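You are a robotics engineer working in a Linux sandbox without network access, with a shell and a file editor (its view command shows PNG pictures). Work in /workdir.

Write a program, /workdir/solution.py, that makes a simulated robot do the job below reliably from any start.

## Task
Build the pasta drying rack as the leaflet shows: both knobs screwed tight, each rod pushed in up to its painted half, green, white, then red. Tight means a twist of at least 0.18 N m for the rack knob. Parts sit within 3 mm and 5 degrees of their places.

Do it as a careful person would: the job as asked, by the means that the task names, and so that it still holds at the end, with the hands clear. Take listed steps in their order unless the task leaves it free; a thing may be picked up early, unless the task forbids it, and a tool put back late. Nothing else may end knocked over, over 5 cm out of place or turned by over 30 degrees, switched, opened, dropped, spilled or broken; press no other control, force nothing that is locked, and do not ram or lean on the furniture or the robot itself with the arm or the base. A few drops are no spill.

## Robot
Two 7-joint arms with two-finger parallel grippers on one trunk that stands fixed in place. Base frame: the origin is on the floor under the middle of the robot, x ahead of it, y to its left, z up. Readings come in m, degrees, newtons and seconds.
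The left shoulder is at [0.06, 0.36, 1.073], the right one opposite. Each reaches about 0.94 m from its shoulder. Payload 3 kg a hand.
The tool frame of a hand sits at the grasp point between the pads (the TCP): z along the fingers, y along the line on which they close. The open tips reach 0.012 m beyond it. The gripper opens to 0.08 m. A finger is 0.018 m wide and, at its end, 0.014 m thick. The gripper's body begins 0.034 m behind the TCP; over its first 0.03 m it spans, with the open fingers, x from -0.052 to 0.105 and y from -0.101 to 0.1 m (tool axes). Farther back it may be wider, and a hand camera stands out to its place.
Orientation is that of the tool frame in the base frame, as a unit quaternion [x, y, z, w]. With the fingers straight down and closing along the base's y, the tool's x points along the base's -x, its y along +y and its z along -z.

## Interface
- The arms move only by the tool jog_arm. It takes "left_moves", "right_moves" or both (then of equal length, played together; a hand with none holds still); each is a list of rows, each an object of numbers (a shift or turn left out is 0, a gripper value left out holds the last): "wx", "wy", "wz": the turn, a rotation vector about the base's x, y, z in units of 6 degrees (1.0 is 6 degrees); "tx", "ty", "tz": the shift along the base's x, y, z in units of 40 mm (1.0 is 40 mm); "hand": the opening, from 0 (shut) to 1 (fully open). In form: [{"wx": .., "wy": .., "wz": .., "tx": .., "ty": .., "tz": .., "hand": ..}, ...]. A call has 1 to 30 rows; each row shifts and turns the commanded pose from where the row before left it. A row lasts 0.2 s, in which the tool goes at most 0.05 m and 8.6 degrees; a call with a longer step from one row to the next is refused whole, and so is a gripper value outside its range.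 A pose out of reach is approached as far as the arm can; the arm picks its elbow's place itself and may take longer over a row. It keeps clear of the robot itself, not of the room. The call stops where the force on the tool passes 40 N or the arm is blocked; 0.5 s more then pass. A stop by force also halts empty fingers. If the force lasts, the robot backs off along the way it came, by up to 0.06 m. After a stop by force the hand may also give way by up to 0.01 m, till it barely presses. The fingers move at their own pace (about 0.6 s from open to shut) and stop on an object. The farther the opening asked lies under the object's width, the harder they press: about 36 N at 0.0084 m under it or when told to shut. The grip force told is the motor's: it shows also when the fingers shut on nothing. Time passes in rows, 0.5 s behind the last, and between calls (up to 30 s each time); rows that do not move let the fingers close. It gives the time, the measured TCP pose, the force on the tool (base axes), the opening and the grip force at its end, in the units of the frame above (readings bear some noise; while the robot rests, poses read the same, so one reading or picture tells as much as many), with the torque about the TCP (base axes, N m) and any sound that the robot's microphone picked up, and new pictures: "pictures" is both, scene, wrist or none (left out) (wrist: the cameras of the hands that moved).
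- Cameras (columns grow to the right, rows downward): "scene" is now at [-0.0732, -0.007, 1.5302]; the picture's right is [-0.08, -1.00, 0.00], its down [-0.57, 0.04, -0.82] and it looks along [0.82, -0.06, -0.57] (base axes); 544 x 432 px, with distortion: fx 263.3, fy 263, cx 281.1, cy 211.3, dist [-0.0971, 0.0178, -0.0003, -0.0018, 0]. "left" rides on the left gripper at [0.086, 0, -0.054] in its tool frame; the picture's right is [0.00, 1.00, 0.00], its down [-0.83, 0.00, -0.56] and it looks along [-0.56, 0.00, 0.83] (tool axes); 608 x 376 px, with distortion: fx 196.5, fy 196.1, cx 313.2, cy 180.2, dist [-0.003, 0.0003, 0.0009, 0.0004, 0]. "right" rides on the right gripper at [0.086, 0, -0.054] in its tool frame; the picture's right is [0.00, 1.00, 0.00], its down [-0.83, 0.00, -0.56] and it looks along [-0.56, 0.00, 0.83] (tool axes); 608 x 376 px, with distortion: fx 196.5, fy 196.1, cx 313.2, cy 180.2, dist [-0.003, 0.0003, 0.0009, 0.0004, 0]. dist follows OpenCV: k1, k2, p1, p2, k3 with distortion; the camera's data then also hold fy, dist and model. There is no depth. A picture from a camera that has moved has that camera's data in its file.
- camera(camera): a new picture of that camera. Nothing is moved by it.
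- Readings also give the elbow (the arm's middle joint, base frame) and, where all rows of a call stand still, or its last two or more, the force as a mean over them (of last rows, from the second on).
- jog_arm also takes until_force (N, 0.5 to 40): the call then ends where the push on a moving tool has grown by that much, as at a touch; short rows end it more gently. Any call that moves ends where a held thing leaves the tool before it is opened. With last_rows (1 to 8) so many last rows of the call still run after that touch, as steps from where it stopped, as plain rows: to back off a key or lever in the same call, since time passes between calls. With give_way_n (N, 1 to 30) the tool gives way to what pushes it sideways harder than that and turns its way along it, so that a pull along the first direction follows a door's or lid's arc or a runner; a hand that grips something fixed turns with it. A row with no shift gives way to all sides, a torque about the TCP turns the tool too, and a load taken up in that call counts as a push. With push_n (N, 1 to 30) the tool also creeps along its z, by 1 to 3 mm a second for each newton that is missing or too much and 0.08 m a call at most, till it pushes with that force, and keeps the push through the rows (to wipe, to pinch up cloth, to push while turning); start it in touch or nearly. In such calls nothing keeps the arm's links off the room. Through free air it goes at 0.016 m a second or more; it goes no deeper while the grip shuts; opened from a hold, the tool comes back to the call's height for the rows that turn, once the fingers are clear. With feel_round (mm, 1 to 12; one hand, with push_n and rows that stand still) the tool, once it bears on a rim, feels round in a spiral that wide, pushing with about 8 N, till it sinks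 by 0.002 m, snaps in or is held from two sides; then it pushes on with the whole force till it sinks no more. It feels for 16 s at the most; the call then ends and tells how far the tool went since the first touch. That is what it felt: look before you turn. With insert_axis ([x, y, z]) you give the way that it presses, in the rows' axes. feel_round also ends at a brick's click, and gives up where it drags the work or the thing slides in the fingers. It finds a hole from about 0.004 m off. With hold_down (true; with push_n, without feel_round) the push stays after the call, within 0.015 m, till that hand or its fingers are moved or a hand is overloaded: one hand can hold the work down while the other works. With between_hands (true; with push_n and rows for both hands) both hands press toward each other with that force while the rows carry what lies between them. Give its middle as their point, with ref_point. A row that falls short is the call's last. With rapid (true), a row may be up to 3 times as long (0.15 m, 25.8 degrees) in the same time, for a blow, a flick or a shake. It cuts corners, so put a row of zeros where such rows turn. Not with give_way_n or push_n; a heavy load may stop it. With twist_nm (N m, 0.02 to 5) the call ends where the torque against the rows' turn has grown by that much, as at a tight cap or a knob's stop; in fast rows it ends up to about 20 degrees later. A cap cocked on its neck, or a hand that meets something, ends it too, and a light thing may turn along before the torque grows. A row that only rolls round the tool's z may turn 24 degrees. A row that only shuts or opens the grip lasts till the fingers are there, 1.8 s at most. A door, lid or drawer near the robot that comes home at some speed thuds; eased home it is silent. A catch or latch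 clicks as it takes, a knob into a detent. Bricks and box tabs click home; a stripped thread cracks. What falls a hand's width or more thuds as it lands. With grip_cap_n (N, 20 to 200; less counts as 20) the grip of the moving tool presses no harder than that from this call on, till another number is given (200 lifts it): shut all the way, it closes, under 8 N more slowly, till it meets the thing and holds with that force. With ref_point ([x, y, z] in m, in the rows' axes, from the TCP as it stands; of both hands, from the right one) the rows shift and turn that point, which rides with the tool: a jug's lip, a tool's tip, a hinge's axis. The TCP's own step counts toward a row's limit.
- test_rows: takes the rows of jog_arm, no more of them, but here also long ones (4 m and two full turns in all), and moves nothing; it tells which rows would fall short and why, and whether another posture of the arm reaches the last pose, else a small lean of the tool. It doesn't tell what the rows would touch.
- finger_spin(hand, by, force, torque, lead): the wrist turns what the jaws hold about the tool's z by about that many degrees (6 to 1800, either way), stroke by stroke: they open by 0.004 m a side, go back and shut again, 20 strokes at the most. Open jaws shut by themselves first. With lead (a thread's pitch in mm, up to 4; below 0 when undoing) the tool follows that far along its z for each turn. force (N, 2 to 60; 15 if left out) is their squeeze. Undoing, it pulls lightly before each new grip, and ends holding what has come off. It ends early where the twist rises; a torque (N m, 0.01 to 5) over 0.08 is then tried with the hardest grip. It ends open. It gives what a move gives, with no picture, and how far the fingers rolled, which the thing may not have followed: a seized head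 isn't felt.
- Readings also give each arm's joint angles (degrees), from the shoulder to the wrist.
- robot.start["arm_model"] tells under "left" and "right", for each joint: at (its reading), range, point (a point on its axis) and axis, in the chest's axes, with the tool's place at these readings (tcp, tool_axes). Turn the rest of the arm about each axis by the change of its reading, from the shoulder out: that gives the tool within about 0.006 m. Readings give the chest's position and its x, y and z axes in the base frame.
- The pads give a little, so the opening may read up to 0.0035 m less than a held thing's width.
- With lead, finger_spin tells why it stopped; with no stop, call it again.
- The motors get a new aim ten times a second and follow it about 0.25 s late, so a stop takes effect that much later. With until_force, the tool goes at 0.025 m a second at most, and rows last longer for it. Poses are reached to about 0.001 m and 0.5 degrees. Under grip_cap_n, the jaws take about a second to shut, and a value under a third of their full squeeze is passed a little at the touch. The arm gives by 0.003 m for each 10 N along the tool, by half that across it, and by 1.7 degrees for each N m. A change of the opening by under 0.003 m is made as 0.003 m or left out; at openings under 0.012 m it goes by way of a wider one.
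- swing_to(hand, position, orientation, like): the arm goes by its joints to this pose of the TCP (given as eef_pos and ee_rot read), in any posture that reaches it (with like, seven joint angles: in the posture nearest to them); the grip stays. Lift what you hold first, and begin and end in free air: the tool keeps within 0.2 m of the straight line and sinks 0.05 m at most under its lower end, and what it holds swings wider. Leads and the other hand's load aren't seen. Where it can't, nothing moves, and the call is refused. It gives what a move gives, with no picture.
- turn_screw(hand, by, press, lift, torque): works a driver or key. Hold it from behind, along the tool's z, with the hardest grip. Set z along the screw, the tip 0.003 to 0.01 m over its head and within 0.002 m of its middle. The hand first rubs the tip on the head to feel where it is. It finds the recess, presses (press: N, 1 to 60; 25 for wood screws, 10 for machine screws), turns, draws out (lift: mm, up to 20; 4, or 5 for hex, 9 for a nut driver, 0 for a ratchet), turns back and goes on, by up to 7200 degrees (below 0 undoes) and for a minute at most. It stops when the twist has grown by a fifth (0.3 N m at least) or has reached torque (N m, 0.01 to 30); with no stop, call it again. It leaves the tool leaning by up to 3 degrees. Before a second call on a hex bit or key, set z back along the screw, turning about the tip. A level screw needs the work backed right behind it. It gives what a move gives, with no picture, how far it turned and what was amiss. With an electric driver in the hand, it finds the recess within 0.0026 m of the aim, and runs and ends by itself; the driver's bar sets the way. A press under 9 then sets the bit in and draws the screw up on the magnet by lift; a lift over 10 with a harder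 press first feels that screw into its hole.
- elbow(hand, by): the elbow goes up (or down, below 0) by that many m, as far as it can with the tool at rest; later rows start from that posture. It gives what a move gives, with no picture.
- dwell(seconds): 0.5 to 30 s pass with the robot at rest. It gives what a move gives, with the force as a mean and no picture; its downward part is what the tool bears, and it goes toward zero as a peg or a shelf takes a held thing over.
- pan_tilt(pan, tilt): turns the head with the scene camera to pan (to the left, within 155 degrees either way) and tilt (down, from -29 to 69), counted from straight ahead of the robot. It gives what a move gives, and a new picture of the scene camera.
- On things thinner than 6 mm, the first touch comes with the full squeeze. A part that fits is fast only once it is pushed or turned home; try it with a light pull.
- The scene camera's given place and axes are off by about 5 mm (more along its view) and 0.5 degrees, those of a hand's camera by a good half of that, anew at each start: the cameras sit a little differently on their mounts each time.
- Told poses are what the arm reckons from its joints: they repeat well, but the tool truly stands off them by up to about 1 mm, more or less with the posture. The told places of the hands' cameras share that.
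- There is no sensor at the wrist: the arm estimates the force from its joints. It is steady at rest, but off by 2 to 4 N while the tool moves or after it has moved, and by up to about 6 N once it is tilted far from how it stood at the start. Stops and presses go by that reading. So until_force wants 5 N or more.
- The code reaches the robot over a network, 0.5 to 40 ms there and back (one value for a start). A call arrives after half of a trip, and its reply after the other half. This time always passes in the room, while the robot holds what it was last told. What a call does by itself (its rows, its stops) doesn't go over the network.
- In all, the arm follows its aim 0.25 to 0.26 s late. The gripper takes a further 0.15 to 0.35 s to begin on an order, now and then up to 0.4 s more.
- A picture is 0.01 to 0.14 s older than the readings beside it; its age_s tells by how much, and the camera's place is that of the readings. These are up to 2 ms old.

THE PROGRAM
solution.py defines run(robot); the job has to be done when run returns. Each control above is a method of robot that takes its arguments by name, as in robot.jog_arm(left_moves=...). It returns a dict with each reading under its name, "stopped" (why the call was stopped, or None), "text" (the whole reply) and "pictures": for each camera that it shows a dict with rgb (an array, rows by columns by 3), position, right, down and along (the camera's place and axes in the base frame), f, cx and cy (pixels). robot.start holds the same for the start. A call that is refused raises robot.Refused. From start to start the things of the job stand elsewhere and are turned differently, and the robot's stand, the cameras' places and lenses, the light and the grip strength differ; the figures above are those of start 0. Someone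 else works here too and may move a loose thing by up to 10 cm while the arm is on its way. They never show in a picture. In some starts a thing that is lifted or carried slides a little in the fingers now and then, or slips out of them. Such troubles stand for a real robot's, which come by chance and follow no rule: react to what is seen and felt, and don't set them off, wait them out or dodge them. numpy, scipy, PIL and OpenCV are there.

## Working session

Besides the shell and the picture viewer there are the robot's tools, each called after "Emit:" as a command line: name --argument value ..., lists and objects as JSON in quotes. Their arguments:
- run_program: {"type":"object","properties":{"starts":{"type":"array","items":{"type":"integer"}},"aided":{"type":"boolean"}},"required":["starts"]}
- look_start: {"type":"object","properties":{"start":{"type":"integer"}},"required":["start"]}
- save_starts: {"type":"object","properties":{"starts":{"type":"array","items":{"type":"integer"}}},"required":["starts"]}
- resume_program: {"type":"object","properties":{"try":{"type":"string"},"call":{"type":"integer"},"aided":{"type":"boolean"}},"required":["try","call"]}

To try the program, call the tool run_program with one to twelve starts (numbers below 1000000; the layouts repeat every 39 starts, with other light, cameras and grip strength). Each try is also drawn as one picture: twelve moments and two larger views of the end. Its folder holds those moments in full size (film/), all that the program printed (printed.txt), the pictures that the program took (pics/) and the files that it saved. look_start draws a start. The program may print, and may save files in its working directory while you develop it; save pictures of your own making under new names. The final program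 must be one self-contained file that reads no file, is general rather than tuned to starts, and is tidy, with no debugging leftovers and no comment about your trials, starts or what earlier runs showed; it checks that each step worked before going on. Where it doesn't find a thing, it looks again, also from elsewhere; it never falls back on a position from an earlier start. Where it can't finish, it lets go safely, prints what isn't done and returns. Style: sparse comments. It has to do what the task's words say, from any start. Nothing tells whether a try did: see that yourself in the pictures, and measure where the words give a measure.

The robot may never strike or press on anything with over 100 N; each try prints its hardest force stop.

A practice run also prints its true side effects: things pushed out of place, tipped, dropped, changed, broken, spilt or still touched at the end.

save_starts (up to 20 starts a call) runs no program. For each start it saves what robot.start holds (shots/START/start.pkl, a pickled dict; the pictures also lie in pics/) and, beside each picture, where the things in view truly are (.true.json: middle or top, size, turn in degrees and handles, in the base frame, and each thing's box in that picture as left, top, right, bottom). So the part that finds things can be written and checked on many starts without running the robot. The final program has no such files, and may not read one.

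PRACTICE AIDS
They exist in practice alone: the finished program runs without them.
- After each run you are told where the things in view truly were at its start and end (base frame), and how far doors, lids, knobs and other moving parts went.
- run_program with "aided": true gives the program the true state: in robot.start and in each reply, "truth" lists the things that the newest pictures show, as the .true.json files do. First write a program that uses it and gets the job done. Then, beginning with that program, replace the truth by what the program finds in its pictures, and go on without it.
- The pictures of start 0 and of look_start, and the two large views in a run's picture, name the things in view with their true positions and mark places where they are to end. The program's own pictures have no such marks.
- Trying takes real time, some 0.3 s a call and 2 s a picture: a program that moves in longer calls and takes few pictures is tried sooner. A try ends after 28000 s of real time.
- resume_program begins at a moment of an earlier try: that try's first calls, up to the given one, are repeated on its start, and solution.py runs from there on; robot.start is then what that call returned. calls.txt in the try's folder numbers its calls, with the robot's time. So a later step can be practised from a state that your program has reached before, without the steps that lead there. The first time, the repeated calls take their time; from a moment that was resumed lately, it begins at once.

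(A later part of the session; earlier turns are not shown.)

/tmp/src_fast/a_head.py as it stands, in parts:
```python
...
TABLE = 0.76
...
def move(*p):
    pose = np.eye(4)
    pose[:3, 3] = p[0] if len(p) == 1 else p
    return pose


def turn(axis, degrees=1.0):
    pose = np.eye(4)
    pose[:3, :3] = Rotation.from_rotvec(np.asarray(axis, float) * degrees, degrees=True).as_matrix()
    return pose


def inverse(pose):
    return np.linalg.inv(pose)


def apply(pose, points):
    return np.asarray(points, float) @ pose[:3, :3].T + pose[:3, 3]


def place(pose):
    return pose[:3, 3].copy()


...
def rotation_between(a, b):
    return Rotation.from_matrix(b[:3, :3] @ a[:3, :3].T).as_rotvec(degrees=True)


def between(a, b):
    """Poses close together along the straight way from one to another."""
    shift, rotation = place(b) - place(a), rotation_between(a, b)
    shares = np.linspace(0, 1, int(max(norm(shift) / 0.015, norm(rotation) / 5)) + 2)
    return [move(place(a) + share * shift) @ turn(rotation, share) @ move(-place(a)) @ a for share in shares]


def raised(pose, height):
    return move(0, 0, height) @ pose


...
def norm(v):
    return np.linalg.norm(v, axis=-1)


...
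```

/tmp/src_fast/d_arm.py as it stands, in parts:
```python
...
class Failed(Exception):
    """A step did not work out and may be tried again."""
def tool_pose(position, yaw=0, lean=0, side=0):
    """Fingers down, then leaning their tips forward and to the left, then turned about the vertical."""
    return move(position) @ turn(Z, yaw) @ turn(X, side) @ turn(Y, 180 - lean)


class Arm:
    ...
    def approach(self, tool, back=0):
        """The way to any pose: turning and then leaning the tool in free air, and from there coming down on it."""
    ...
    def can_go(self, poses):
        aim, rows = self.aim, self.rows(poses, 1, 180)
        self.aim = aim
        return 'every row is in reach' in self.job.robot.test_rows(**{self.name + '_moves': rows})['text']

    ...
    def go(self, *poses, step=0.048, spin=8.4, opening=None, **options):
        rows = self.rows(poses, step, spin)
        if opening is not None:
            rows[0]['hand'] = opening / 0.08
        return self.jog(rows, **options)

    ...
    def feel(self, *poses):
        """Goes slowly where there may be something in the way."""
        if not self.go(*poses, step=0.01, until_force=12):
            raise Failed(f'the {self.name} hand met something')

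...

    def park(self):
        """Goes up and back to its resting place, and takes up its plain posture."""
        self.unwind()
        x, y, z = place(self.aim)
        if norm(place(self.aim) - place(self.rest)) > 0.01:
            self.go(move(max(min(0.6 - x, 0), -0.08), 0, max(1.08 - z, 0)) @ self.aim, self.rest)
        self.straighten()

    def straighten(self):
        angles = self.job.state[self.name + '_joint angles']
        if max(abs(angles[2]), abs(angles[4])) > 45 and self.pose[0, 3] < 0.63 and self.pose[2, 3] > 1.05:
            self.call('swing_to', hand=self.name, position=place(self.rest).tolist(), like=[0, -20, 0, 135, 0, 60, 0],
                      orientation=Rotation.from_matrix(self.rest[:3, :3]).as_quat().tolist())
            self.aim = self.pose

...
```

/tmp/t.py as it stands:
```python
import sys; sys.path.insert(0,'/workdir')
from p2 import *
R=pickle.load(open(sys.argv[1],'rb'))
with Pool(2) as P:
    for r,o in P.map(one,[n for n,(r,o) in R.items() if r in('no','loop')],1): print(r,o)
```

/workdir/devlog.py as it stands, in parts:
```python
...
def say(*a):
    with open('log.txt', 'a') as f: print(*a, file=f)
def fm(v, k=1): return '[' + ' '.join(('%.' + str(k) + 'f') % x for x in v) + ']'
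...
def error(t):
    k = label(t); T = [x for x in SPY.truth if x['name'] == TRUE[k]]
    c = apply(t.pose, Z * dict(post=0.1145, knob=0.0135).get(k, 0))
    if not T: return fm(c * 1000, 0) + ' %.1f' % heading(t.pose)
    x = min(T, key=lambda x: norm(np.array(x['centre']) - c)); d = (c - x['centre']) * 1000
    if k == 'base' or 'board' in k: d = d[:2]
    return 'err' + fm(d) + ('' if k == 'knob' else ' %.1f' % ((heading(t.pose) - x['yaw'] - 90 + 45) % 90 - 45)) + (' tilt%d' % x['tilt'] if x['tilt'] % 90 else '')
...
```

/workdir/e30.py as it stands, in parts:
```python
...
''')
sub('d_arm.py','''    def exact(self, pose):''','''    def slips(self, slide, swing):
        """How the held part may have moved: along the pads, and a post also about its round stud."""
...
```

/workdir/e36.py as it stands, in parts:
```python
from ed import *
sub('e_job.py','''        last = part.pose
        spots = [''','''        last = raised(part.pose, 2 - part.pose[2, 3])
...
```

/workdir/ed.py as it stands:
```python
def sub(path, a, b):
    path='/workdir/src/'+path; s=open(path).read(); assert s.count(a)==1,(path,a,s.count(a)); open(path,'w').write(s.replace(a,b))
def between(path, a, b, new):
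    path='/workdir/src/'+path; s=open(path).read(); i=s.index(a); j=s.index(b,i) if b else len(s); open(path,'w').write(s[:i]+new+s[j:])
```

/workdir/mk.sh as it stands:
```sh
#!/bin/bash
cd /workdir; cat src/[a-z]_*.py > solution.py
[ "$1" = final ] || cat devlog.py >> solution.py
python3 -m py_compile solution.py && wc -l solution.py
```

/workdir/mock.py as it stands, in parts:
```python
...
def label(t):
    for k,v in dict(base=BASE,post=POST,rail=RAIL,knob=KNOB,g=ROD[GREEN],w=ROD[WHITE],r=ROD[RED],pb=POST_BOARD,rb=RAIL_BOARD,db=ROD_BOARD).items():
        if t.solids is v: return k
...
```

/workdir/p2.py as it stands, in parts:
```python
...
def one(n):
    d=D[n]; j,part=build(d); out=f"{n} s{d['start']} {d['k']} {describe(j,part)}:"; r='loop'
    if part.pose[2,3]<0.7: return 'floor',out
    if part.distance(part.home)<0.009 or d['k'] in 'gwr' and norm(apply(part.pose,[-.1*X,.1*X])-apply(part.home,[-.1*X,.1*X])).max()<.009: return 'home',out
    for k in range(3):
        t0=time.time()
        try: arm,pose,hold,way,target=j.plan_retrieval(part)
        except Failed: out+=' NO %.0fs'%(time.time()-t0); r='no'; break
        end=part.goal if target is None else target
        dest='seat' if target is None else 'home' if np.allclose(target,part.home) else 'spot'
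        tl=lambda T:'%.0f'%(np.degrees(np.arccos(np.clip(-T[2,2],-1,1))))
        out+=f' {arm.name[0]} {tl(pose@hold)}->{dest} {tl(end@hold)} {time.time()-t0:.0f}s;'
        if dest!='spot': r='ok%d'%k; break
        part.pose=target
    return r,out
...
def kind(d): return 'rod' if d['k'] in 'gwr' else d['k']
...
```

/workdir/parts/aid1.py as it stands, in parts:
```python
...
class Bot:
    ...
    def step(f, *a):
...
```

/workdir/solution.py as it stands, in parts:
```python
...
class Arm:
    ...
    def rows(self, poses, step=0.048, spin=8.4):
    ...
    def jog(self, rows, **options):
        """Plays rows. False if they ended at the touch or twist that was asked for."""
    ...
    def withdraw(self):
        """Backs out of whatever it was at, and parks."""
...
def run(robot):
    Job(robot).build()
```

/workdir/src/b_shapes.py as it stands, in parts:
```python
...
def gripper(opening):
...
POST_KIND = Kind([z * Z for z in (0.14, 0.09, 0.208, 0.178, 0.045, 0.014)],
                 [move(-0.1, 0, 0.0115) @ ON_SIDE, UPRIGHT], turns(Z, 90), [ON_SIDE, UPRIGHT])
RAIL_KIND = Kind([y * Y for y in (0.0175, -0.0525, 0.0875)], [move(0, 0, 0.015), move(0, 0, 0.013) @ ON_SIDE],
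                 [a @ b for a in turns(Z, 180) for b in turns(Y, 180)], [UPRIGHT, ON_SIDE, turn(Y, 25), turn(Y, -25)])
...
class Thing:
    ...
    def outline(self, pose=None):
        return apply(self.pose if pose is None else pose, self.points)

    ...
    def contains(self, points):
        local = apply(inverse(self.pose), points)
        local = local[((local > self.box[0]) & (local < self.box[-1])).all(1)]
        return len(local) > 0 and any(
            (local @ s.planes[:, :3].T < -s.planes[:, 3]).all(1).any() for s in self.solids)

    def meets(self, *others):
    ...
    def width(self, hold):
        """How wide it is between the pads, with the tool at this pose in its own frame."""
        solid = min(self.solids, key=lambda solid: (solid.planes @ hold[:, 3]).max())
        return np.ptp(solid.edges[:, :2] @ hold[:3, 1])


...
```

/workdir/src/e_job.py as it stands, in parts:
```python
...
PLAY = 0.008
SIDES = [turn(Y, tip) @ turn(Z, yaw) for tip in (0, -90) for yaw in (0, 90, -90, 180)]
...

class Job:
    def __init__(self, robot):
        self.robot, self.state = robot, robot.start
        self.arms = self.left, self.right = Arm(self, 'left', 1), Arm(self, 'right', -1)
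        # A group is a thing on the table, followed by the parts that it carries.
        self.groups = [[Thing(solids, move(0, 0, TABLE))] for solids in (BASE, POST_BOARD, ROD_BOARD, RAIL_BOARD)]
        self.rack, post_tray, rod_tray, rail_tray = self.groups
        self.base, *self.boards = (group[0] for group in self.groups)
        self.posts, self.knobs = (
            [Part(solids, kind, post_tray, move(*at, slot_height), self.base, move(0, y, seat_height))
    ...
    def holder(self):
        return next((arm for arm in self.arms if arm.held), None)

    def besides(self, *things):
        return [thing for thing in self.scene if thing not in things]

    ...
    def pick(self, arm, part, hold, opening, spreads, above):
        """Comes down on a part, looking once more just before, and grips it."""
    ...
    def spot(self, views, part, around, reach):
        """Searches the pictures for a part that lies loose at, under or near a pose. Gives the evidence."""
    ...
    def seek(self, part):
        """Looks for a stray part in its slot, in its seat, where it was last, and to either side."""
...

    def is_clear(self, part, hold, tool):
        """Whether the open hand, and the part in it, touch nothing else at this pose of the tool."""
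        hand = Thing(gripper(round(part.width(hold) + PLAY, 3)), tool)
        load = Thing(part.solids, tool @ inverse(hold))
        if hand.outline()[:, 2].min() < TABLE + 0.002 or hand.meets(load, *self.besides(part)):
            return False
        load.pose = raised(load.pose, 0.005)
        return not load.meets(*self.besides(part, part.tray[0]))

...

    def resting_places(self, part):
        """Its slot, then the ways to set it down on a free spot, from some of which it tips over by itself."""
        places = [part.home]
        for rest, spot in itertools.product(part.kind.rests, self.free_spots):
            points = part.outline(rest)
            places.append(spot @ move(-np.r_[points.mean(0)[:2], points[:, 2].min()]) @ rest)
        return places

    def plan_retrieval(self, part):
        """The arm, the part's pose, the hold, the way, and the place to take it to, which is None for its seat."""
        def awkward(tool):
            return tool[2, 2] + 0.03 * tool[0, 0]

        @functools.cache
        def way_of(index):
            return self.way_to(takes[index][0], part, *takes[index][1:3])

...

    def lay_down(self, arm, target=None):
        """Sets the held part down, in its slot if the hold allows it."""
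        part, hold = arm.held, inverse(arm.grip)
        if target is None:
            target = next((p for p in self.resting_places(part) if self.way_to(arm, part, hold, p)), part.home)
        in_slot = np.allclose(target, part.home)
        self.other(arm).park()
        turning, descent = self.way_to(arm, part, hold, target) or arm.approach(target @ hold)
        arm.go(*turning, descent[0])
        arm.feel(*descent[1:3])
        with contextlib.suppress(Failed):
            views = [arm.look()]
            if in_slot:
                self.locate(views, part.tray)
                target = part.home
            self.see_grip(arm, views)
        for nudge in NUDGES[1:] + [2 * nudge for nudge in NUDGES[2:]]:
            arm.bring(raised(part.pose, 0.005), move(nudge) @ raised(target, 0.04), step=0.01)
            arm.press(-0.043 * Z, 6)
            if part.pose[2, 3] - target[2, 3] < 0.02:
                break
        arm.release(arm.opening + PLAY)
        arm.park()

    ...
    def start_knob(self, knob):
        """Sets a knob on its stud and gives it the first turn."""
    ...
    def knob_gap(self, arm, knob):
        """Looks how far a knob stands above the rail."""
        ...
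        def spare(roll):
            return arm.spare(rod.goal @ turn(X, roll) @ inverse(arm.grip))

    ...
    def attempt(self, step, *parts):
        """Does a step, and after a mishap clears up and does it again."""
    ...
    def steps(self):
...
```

View /tmp/a.png

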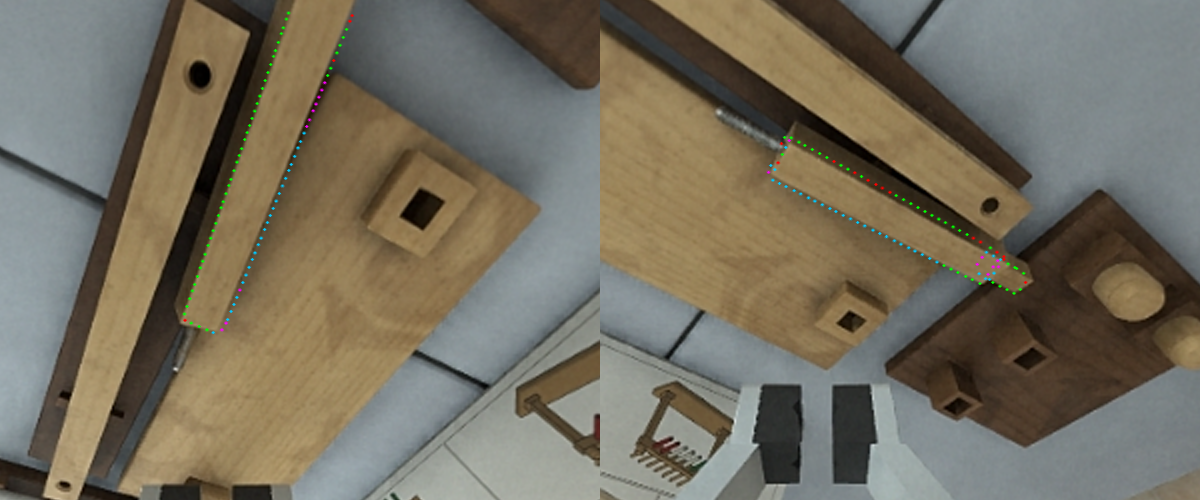

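```bash
cd /workdir && python3 - <<'E'
from ed import *
between('e_job.py','    def is_clear(','    def resting_places(','''    def is_clear(self, part, hold, tools, play=PLAY):
        """Whether the open hand, and the part in it, touch nothing else at these poses of the tool."""
        hand, load = Thing(gripper(round(part.width(hold) + play, 3)), None), Thing(part.solids, None)
        for hand.pose in tools:
            load.pose = hand.pose @ inverse(hold)
            if hand.outline()[:, 2].min() < TABLE + 0.002 or hand.meets(load, *self.besides(part)):
                return False
            load.pose = raised(load.pose, 0.005)
            if load.meets(*self.besides(part, part.tray[0])):
                return False
        return True

    def way_to(self, arm, part, hold, pose):
        """A free way for the arm to the part in this pose, from above or from the front, if there is one."""
        tool = pose @ hold
        if tool[2, 2] < 0.05 and arm.spare(tool) > 0.008 and self.is_clear(part, hold, [tool]):
            for back in (0, 0.1, 0.2):
                turning, descent = arm.approach(tool, back)
                way = descent[::-1] + turning[-1:]
                if arm.spare(*way) > 0.008 and self.is_clear(part, hold, along(way)) and arm.can_go(turning + descent):
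                    return turning, descent
        return None

''')
between('e_job.py','    def plan_retrieval(','    def lay_down(','''    def takes(self, part, backs, tilt):
        """The ways to grip a stray part as it lies: the arm, the hold, the like pose that it refers to, the cost."""
        for (rank, grip), side, lean, back in itertools.product(
                enumerate(part.kind.grips), SIDES, range(-60, 61, 10), backs):
            hold = move(grip) @ side @ tool_pose((0, 0, 0), 0, lean) @ move(-back * Z)
            if part.width(hold) < 0.04 and part.contains(apply(part.pose @ hold, [0.0045 * Z])):
                for pose in (part.pose @ twin for twin in part.kind.twins):
                    tool = pose @ hold
                    if abs(tool[2, 1]) < tilt and tool[2, 2] < -0.45 and self.is_clear(part, hold, [tool]):
                        cost = awkward(tool) + abs(tool[2, 1]) + 20 * back + 0.03 * rank
                        yield from ((arm, hold, pose, cost) for arm in self.arms)

    def plan_retrieval(self, part):
        """The arm, the part's pose, the hold, the way, and the place to take it to, which is None for its seat."""
        places = self.resting_places(part)
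        seat = [None] * (part.kind is POST_KIND or part.kind is RAIL_KIND)
        # A shallow or slanting grip comes last, and only has to hold as far as a free spot.
        for targets, backs, tilt in ((seat + places, (0, 0.003, 0.006), 0.2),
                                     (places[1:], (0, 0.003, 0.006, 0.01, 0.014), 0.5)):
            takes, blocked = list(self.takes(part, backs, tilt)), set()
            for target in targets:
                end = raised(part.goal, 0.04) if target is None else target
                for index in np.argsort([cost + 0.35 * awkward(end @ hold) for _, hold, _, cost in takes]):
                    arm, hold, pose, _ = takes[index]
                    if index in blocked or (target is None and arm is self.right):
                        continue
                    if self.way_to(arm, part, hold, end):
                        if way := self.way_to(arm, part, hold, pose):
                            return arm, pose, hold, way, target
                        blocked.add(index)
        raise Failed('a part lies where it cannot be taken')

    def retrieve(self, part):
        """Finds a stray part, and takes it on toward its seat or back to its slot, if need be by way of a free spot."""
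        for _ in range(5):
            self.seek(part)
            if part in part.tray + self.rack:
                return
            for arm in self.arms:
                arm.park(10)
            arm, part.pose, hold, (turning, descent), target = self.plan_retrieval(part)
            opening = part.width(hold) + next(play for play in (3 * PLAY, 2 * PLAY, PLAY)
                                              if self.is_clear(part, hold, along(descent), play))
            arm.go(*turning, descent[0], opening=opening)
            arm.feel(*descent[1:3])
            self.pick(arm, part, hold, opening, (2, 2, 2, 1, 1, 1), 0.045 * part.pose[2, :3])
            arm.feel(*descent[2::-1])
            arm.go(*turning[::-1])
            if target is None:
                arm.go(*arm.approach(part.goal @ hold)[0])
                return
            self.lay_down(arm, target)
        raise Failed('a part does not stay in its slot')

''')
sub('e_job.py','''class Job:
''','''def awkward(tool):
    return tool[2, 2] + 0.03 * tool[0, 0]


class Job:
''')
between('a_head.py','def between(','def raised(','''def along(poses):
    """Poses close together on the straight ways through these."""
    for a, b in zip(poses, poses[1:]):
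        shift, rotation = place(b) - place(a), rotation_between(a, b)
        for share in np.linspace(0, 1, int(max(norm(shift) / 0.015, norm(rotation) / 5)) + 2):
            yield move(place(a) + share * shift) @ turn(rotation, share) @ move(-place(a)) @ a


''')
sub('d_arm.py','''    def park(self):
        """Goes up and back to its resting place, and takes up its plain posture."""''','''    def park(self, twisted=45):
        """Goes up and back to its resting place, and takes up its plain posture if its joints are twisted."""''')
sub('d_arm.py','''        self.straighten()

    def straighten(self):''','''        self.straighten(twisted)

    def straighten(self, twisted=45):''')
sub('d_arm.py','abs(angles[4])) > 45 and','abs(angles[4])) > twisted and')
E
grep -n "along" src/*.py | grep -v '"""' | cut -c1-150; export OMP_NUM_THREADS=1; sed -i 's/for k in range(3):/for k in range(4):/' p2.py; time python3 p2.py post,rail,knob,rod
```

```text
src/a_head.py:51:def along(poses):
src/c_vision.py:98:        along = (np.arange(len(edge)) - (np.cumsum(count) - count)[edge] + 0.5) / count[edge]
src/c_vision.py:99:        points = apply(pose, a[edge] + along[:, None] * (b - a)[edge])
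src/d_arm.py:24:        camera[:3, :3] = np.array([picture['right'], picture['down'], picture['along']]).T
src/d_arm.py:41:            along = wrist @ pose[:3, 2]
src/d_arm.py:42:            return 0.716 - np.hypot(along, norm(wrist - along * pose[:3, 2]) - 0.088)
src/e_job.py:16:def carry_along(group, pose):
src/e_job.py:69:        carry_along(group, before)
src/e_job.py:78:            carry_along(group, pose)
src/e_job.py:81:        carry_along(group, before)
src/e_job.py:172:        carry_along(group, raised(lead.pose, TABLE - lead.pose[2, 3]))
src/e_job.py:360:                if arm.spare(*way) > 0.008 and self.is_clear(part, hold, along(way)) and arm.can_go(turning + descent):
src/e_job.py:414:                                              if self.is_clear(part, hold, along(descent), play))
src/e_job.py:645:        carry_along(self.rack, base)
post Counter({'ok0': 95, 'ok1': 29, 'home': 21, 'ok2': 6, 'no': 5})
rail Counter({'ok0': 34, 'home': 33, 'no': 10, 'ok1': 1})
knob Counter({'ok0': 77, 'home': 47, 'ok1': 23, 'ok3': 3, 'ok2': 3, 'no': 2, 'floor': 1})
rod Counter({'ok0': 199, 'home': 68, 'ok1': 3, 'loop': 2, 'floor': 1})/workdir/p2.py:17: RuntimeWarning: invalid value encountered in arcsin
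  return 'at%s z%.0f ax(%.0f,%.0f)'%((c[:2]-place(j.base.pose)[:2]).round(2),(part.outline()[:,2].min()-TABLE)*1000,np.degrees(np.arctan2(ax[1],ax[0])),np.degrees(np.arcsin(ax[2])))
/workdir/p2.py:17: RuntimeWarning: invalid value encountered in arcsin
  return 'at%s z%.0f ax(%.0f,%.0f)'%((c[:2]-place(j.base.pose)[:2]).round(2),(part.outline()[:,2].min()-TABLE)*1000,np.degrees(np.arctan2(ax[1],ax[0])),np.degrees(np.arcsin(ax[2])))

real	6m52.740s
user	13m26.074s
sys	0m0.517s
```

```bash
cd /workdir && sed -i 's/def along(poses)/def path(poses)/' src/a_head.py && sed -i 's/ along(way)/ path(way)/; s/ along(descent)/ path(descent)/' src/e_job.py && cp p2_last.pkl p2_v7a.pkl; python3 -c "
import pickle,numpy as np
R=pickle.load(open('p2_v7a.pkl','rb')); D=pickle.load(open('drops.pkl','rb'))
for k in ('post','rail','knob','w','g','r'):
    for n,(r,o) in R.items():
        if r in('no','loop','ok2','ok3') and ' '+k+' ' in o:
            d=D[n]; P=d['poses'][d['index']]; print(r,o[:150],'roll%.0f'%(np.degrees(np.arctan2(P[2,0],P[2,1 if k=='post' else 2]))%90), 'from',(d['at'][:3,3]-[*d['b0'],.76]).round(2) if k=='rail' else '')
"
```

```text
ok2 0 s0 post at[ 0.04 -0.14] z32 ax(4,-4): r 4->spot 0 16s; l 0->spot 0 1s; l 0->seat 90 0s; roll0 from 
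no 35 s2 post at[-0.08  0.08] z0 ax(-90,-0): NO 1s roll0 from 
ok2 69 s4 post at[ 0.09 -0.11] z38 ax(23,30): r 30->spot 0 21s; l 0->spot 0 1s; l 0->seat 90 1s; roll90 from 
no 102 s6 post at[-0.08 -0.14] z-0 ax(-87,14): NO 0s roll50 from 
ok2 121 s7 post at[0.02 0.11] z22 ax(-91,-10): l 0->spot 10 11s; l 0->spot 0 1s; l 0->seat 90 1s; roll90 from 
no 307 s18 post at[-0.09 -0.1 ] z1 ax(-88,7): NO 0s roll47 from 
no 323 s19 post at[ 0.08 -0.1 ] z1 ax(-59,-11): NO 8s roll72 from 
no 375 s22 post at[-0.09 -0.03] z0 ax(-89,-0): NO 1s roll90 from 
ok2 394 s23 post at[-0.    0.01] z22 ax(-91,-0): l 10->spot 10 6s; l 0->spot 0 1s; l 0->seat 90 0s; roll0 from 
ok2 511 s30 post at[-0.09  0.1 ] z0 ax(-92,-0): l 0->spot 0 1s; l 0->spot 0 1s; l 0->seat 90 0s; roll0 from 
ok2 598 s35 post at[-0.03  0.  ] z22 ax(-104,-0): r 0->spot 0 6s; l 0->spot 0 1s; l 0->seat 90 0s; roll0 from 
no 21 s1 rail at[-0.09 -0.01] z0 ax(90,0): NO 0s roll49 from [-0.03 -0.    0.27]
no 259 s15 rail at[-0.12 -0.  ] z7 ax(78,-3): NO 2s roll61 from [-0.14 -0.    0.28]
no 328 s19 rail at[-0.09  0.  ] z-0 ax(90,0): NO 0s roll39 from [-0.03 -0.    0.27]
no 345 s20 rail at[-0.09  0.  ] z1 ax(90,0): NO 0s roll58 from [-0.1  -0.    0.28]
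no 412 s24 rail at[-0.09  0.  ] z1 ax(90,-0): NO 0s roll54 from [-0.1  -0.    0.28]
no 481 s28 rail at[ 0. -0.] z236 ax(89,-0): NO 17s roll90 from [-0.02 -0.    0.26]
no 515 s30 rail at[ 0.09 -0.01] z-0 ax(90,-0): NO 1s roll90 from [-0.    0.    0.26]
no 566 s33 rail at[-0.09  0.01] z1 ax(90,-0): NO 0s roll50 from [-0.1  -0.    0.28]
no 634 s37 rail at[-0.09 -0.  ] z1 ax(90,-0): NO 0s roll55 from [-0.03 -0.    0.27]
no 651 s38 rail at[0. 0.] z236 ax(90,-0): NO 21s roll90 from [-0.03 -0.    0.26]
no 128 s7 knob at[0.01 0.09] z22 ax(77,-0): NO 9s roll0 from 
ok3 179 s10 knob at[-0.13  0.2 ] z0 ax(-38,-90): l 30->spot 30 0s; l 50->spot 20 0s; l 10->spot 10 0s; l 20->home 70 1s; roll90 from 
ok3 194 s11 knob at[-0.12  0.25] z14 ax(100,-90): l 30->spot 30 1s; l 50->spot 20 0s; l 10->spot 10 0s; l 20->home 70 1s; roll0 from 
no 230 s13 knob at[-0.01  0.19] z0 ax(-154,-0): NO 1s roll90 from 
ok2 280 s16 knob at[-0.14  0.16] z14 ax(-87,-90): l 50->spot 20 0s; l 10->spot 10 0s; l 50->home 40 1s; roll0 from 
ok3 416 s24 knob at[-0.17  0.19] z0 ax(-96,-90): l 30->spot 30 0s; l 50->spot 20 0s; l 10->spot 10 0s; l 50->home 40 1s; roll0 from 
ok2 466 s27 knob at[-0.1  -0.11] z14 ax(134,-90): l 50->spot 20 0s; l 10->spot 10 0s; l 20->home 70 0s; roll90 from 
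ok2 468 s27 knob at[-0.1  0.2] z0 ax(-46,-90): l 40->spot 30 0s; l 10->spot 10 0s; l 50->home 40 1s; roll0 from 
loop 82 s4 w at[-0.24 -0.19] z-0 ax(-0,-0): l 6->spot 0 3s; l 0->spot 0 2s; l 0->spot 0 2s; l 0->spot 0 2s; roll0 from 
loop 453 s26 g at[-0.2   0.07] z6 ax(4,5): l 5->spot 0 2s; l 0->spot 0 1s; l 0->spot 0 1s; l 0->spot 0 1s; roll5 from 
ok2 0 s0 post at[ 0.04 -0.14] z32 ax(4,-4): r 4->spot 0 16s; l 0->spot 0 1s; l 0->seat 90 0s; roll86 from 
ok2 69 s4 post at[ 0.09 -0.11] z38 ax(23,30): r 30->spot 0 21s; l 0->spot 0 1s; l 0->seat 90 1s; roll30 from 
ok2 598 s35 post at[-0.03  0.  ] z22 ax(-104,-0): r 0->spot 0 6s; l 0->spot 0 1s; l 0->seat 90 0s; roll90 from 
```

```bash
cd /workdir && python3 - <<'E'
from ed import *
between('e_job.py','    def resting_places(','    def takes(','''    def free_places(self, part):
        """The ways to set a part down on a free spot, from some of which it tips over by itself."""
        spots, places = sorted(self.free_spots, key=lambda spot: norm(place(spot) - place(part.home))), []
        for rest, spot in itertools.product(part.kind.rests, spots):
            points = part.outline(rest)
            places.append(spot @ move(-np.r_[points.mean(0)[:2], points[:, 2].min()]) @ rest)
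        return places

''')
sub('e_job.py','def plan_retrieval(self, part):','def plan_retrieval(self, part, places):')
sub('e_job.py','''        places = self.resting_places(part)
''','')
sub('e_job.py','''((seat + places, (0, 0.003, 0.006), 0.2),
                                     (places[1:], (0''','''((seat + [part.home] + places, (0, 0.003, 0.006), 0.2),
                                     (places, (0''')
sub('e_job.py','''        for _ in range(5):
            self.seek(part)''','''        places = self.free_places(part)
        for _ in range(5):
            self.seek(part)''')
sub('e_job.py','''target = self.plan_retrieval(part)
''','''target = self.plan_retrieval(part, places)
            places = [other for other in places if other is not target]
''')
sub('e_job.py','''            target = next((p for p in self.resting_places(part) if self.way_to(arm, part, hold, p)), part.home)
''','''            places = [part.home] + self.free_places(part)
            target = next((pose for pose in places if self.way_to(arm, part, hold, pose)), part.home)
''')
E
sed -i 's/    for k in range(4):/    places=j.free_places(part)\n    for k in range(4):/; s/j.plan_retrieval(part)/j.plan_retrieval(part,places); places=[p for p in places if p is not target]/' p2.py
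sed -i "s/np.degrees(np.arcsin(ax\[2\]))/np.degrees(np.arcsin(np.clip(ax[2],-1,1)))/" p2.py
export OMP_NUM_THREADS=1; python3 /tmp/t.py p2_v7a.pkl | grep -v '^no' | cut -c1-150
cat > mkdrop3.py <<'E'
# dev only: opens the fingers at a random row of several parts' carries, to practise the recovery. arg: kinds to drop
import sys,subprocess
subprocess.run(['./mk.sh'])
open('solution.py','a').write('''
KINDS=%r
def drop_build(self):
    rng=np.random.default_rng(int(abs(sum(self.robot.start['left_eef_pos']))*1e6+self.robot.start['pictures']['left']['rgb'].sum()))
    assert self.attempt(self.survey)
    N={}
    for kind in KINDS:
        parts,lo,hi=dict(post=(self.posts,4,15),rail=([self.rail],4,15),knob=(self.knobs,5,18),rod=(self.rods,4,19))[kind]
        N[rng.choice([p for p in parts if p not in N])]=int(rng.integers(lo,hi))
    dropped=set(); jog=Arm.jog
    def dropping(arm,rows,**o):
        part=arm.held
        if part in N and part not in dropped and sys._getframe(2).f_code.co_name not in ('feel',) and 'until_force' not in o:
            for k,r in enumerate(rows):
                N[part]-=norm(np.array([r.get(a,0) for a in('tx','ty','tz')]))>0.22
                if N[part]<=0:
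                    dropped.add(part); rows=[dict(r) for r in rows[:k+2]]; rows[k]['hand']=min(arm.opening+0.012,0.08)/0.08; arm.held=None
                    jog(arm,rows+[{}]*2,**o); arm.aim=arm.pose; part.pose=arm.pose@arm.grip; say('DROP',label(part),'at',fm(place(part.pose)*1000,0))
                    jog(arm,[{'hand':0}]); raise Failed('let go on purpose: '+label(part))
        return jog(arm,rows,**o)
    Arm.jog=dropping
    def quick_knob(knob):
        if knob not in self.rack: self.start_knob(knob)
        self.right.park(); self.knob_gap(self.left,knob)
    _plan=Job.plan_retrieval
    def plan(job,p,*a):
        say('PLANNING',error(p),'z',fm(p.pose[:3,2],2))
        t0=time.process_time(); r=_plan(job,p,*a); arm,pose,hold,way,target=r
        say('PLAN %%.0fs'%%(time.process_time()-t0),arm.name,'hold',fm(place(hold)*1000,0),fm(hold[:3,2],2),'tool z',fm((pose@hold)[:3,2],2),'x',fm((pose@hold)[:3,0],2),'to',None if target is None else fm(place(target)*1000,0)); return r
    Job.plan_retrieval=plan
    for name,*step in list(self.steps())[1:-7]:
        if 'knob' in name:
            if step[1] not in N: continue
            step[0]=quick_knob
        if 'rod' in name and 'rod' not in KINDS: break
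        say('STEP',name)
        if not self.attempt(*step):
            print('GAVE UP',name); say('GAVE UP',name)
            for a in self.arms: a.withdraw()
            if 'post' in name or 'rail' in name or self.holder(): break
    for a in self.arms: a.withdraw()
Job.build=drop_build
'''%sys.argv[1:])
E
python3 mkdrop3.py post rail knob rod rod && python3 -m py_compile solution.py; cp -r src old/src_v7a
```

```text
ok1 82 s4 w at[-0.24 -0.19] z-0 ax(-0,-0): l 6->spot 0 3s; r 0->home 0 1s;
ok1 453 s26 g at[-0.2   0.07] z6 ax(4,5): l 5->spot 0 2s; r 0->home 6 1s;
1550 solution.py
```

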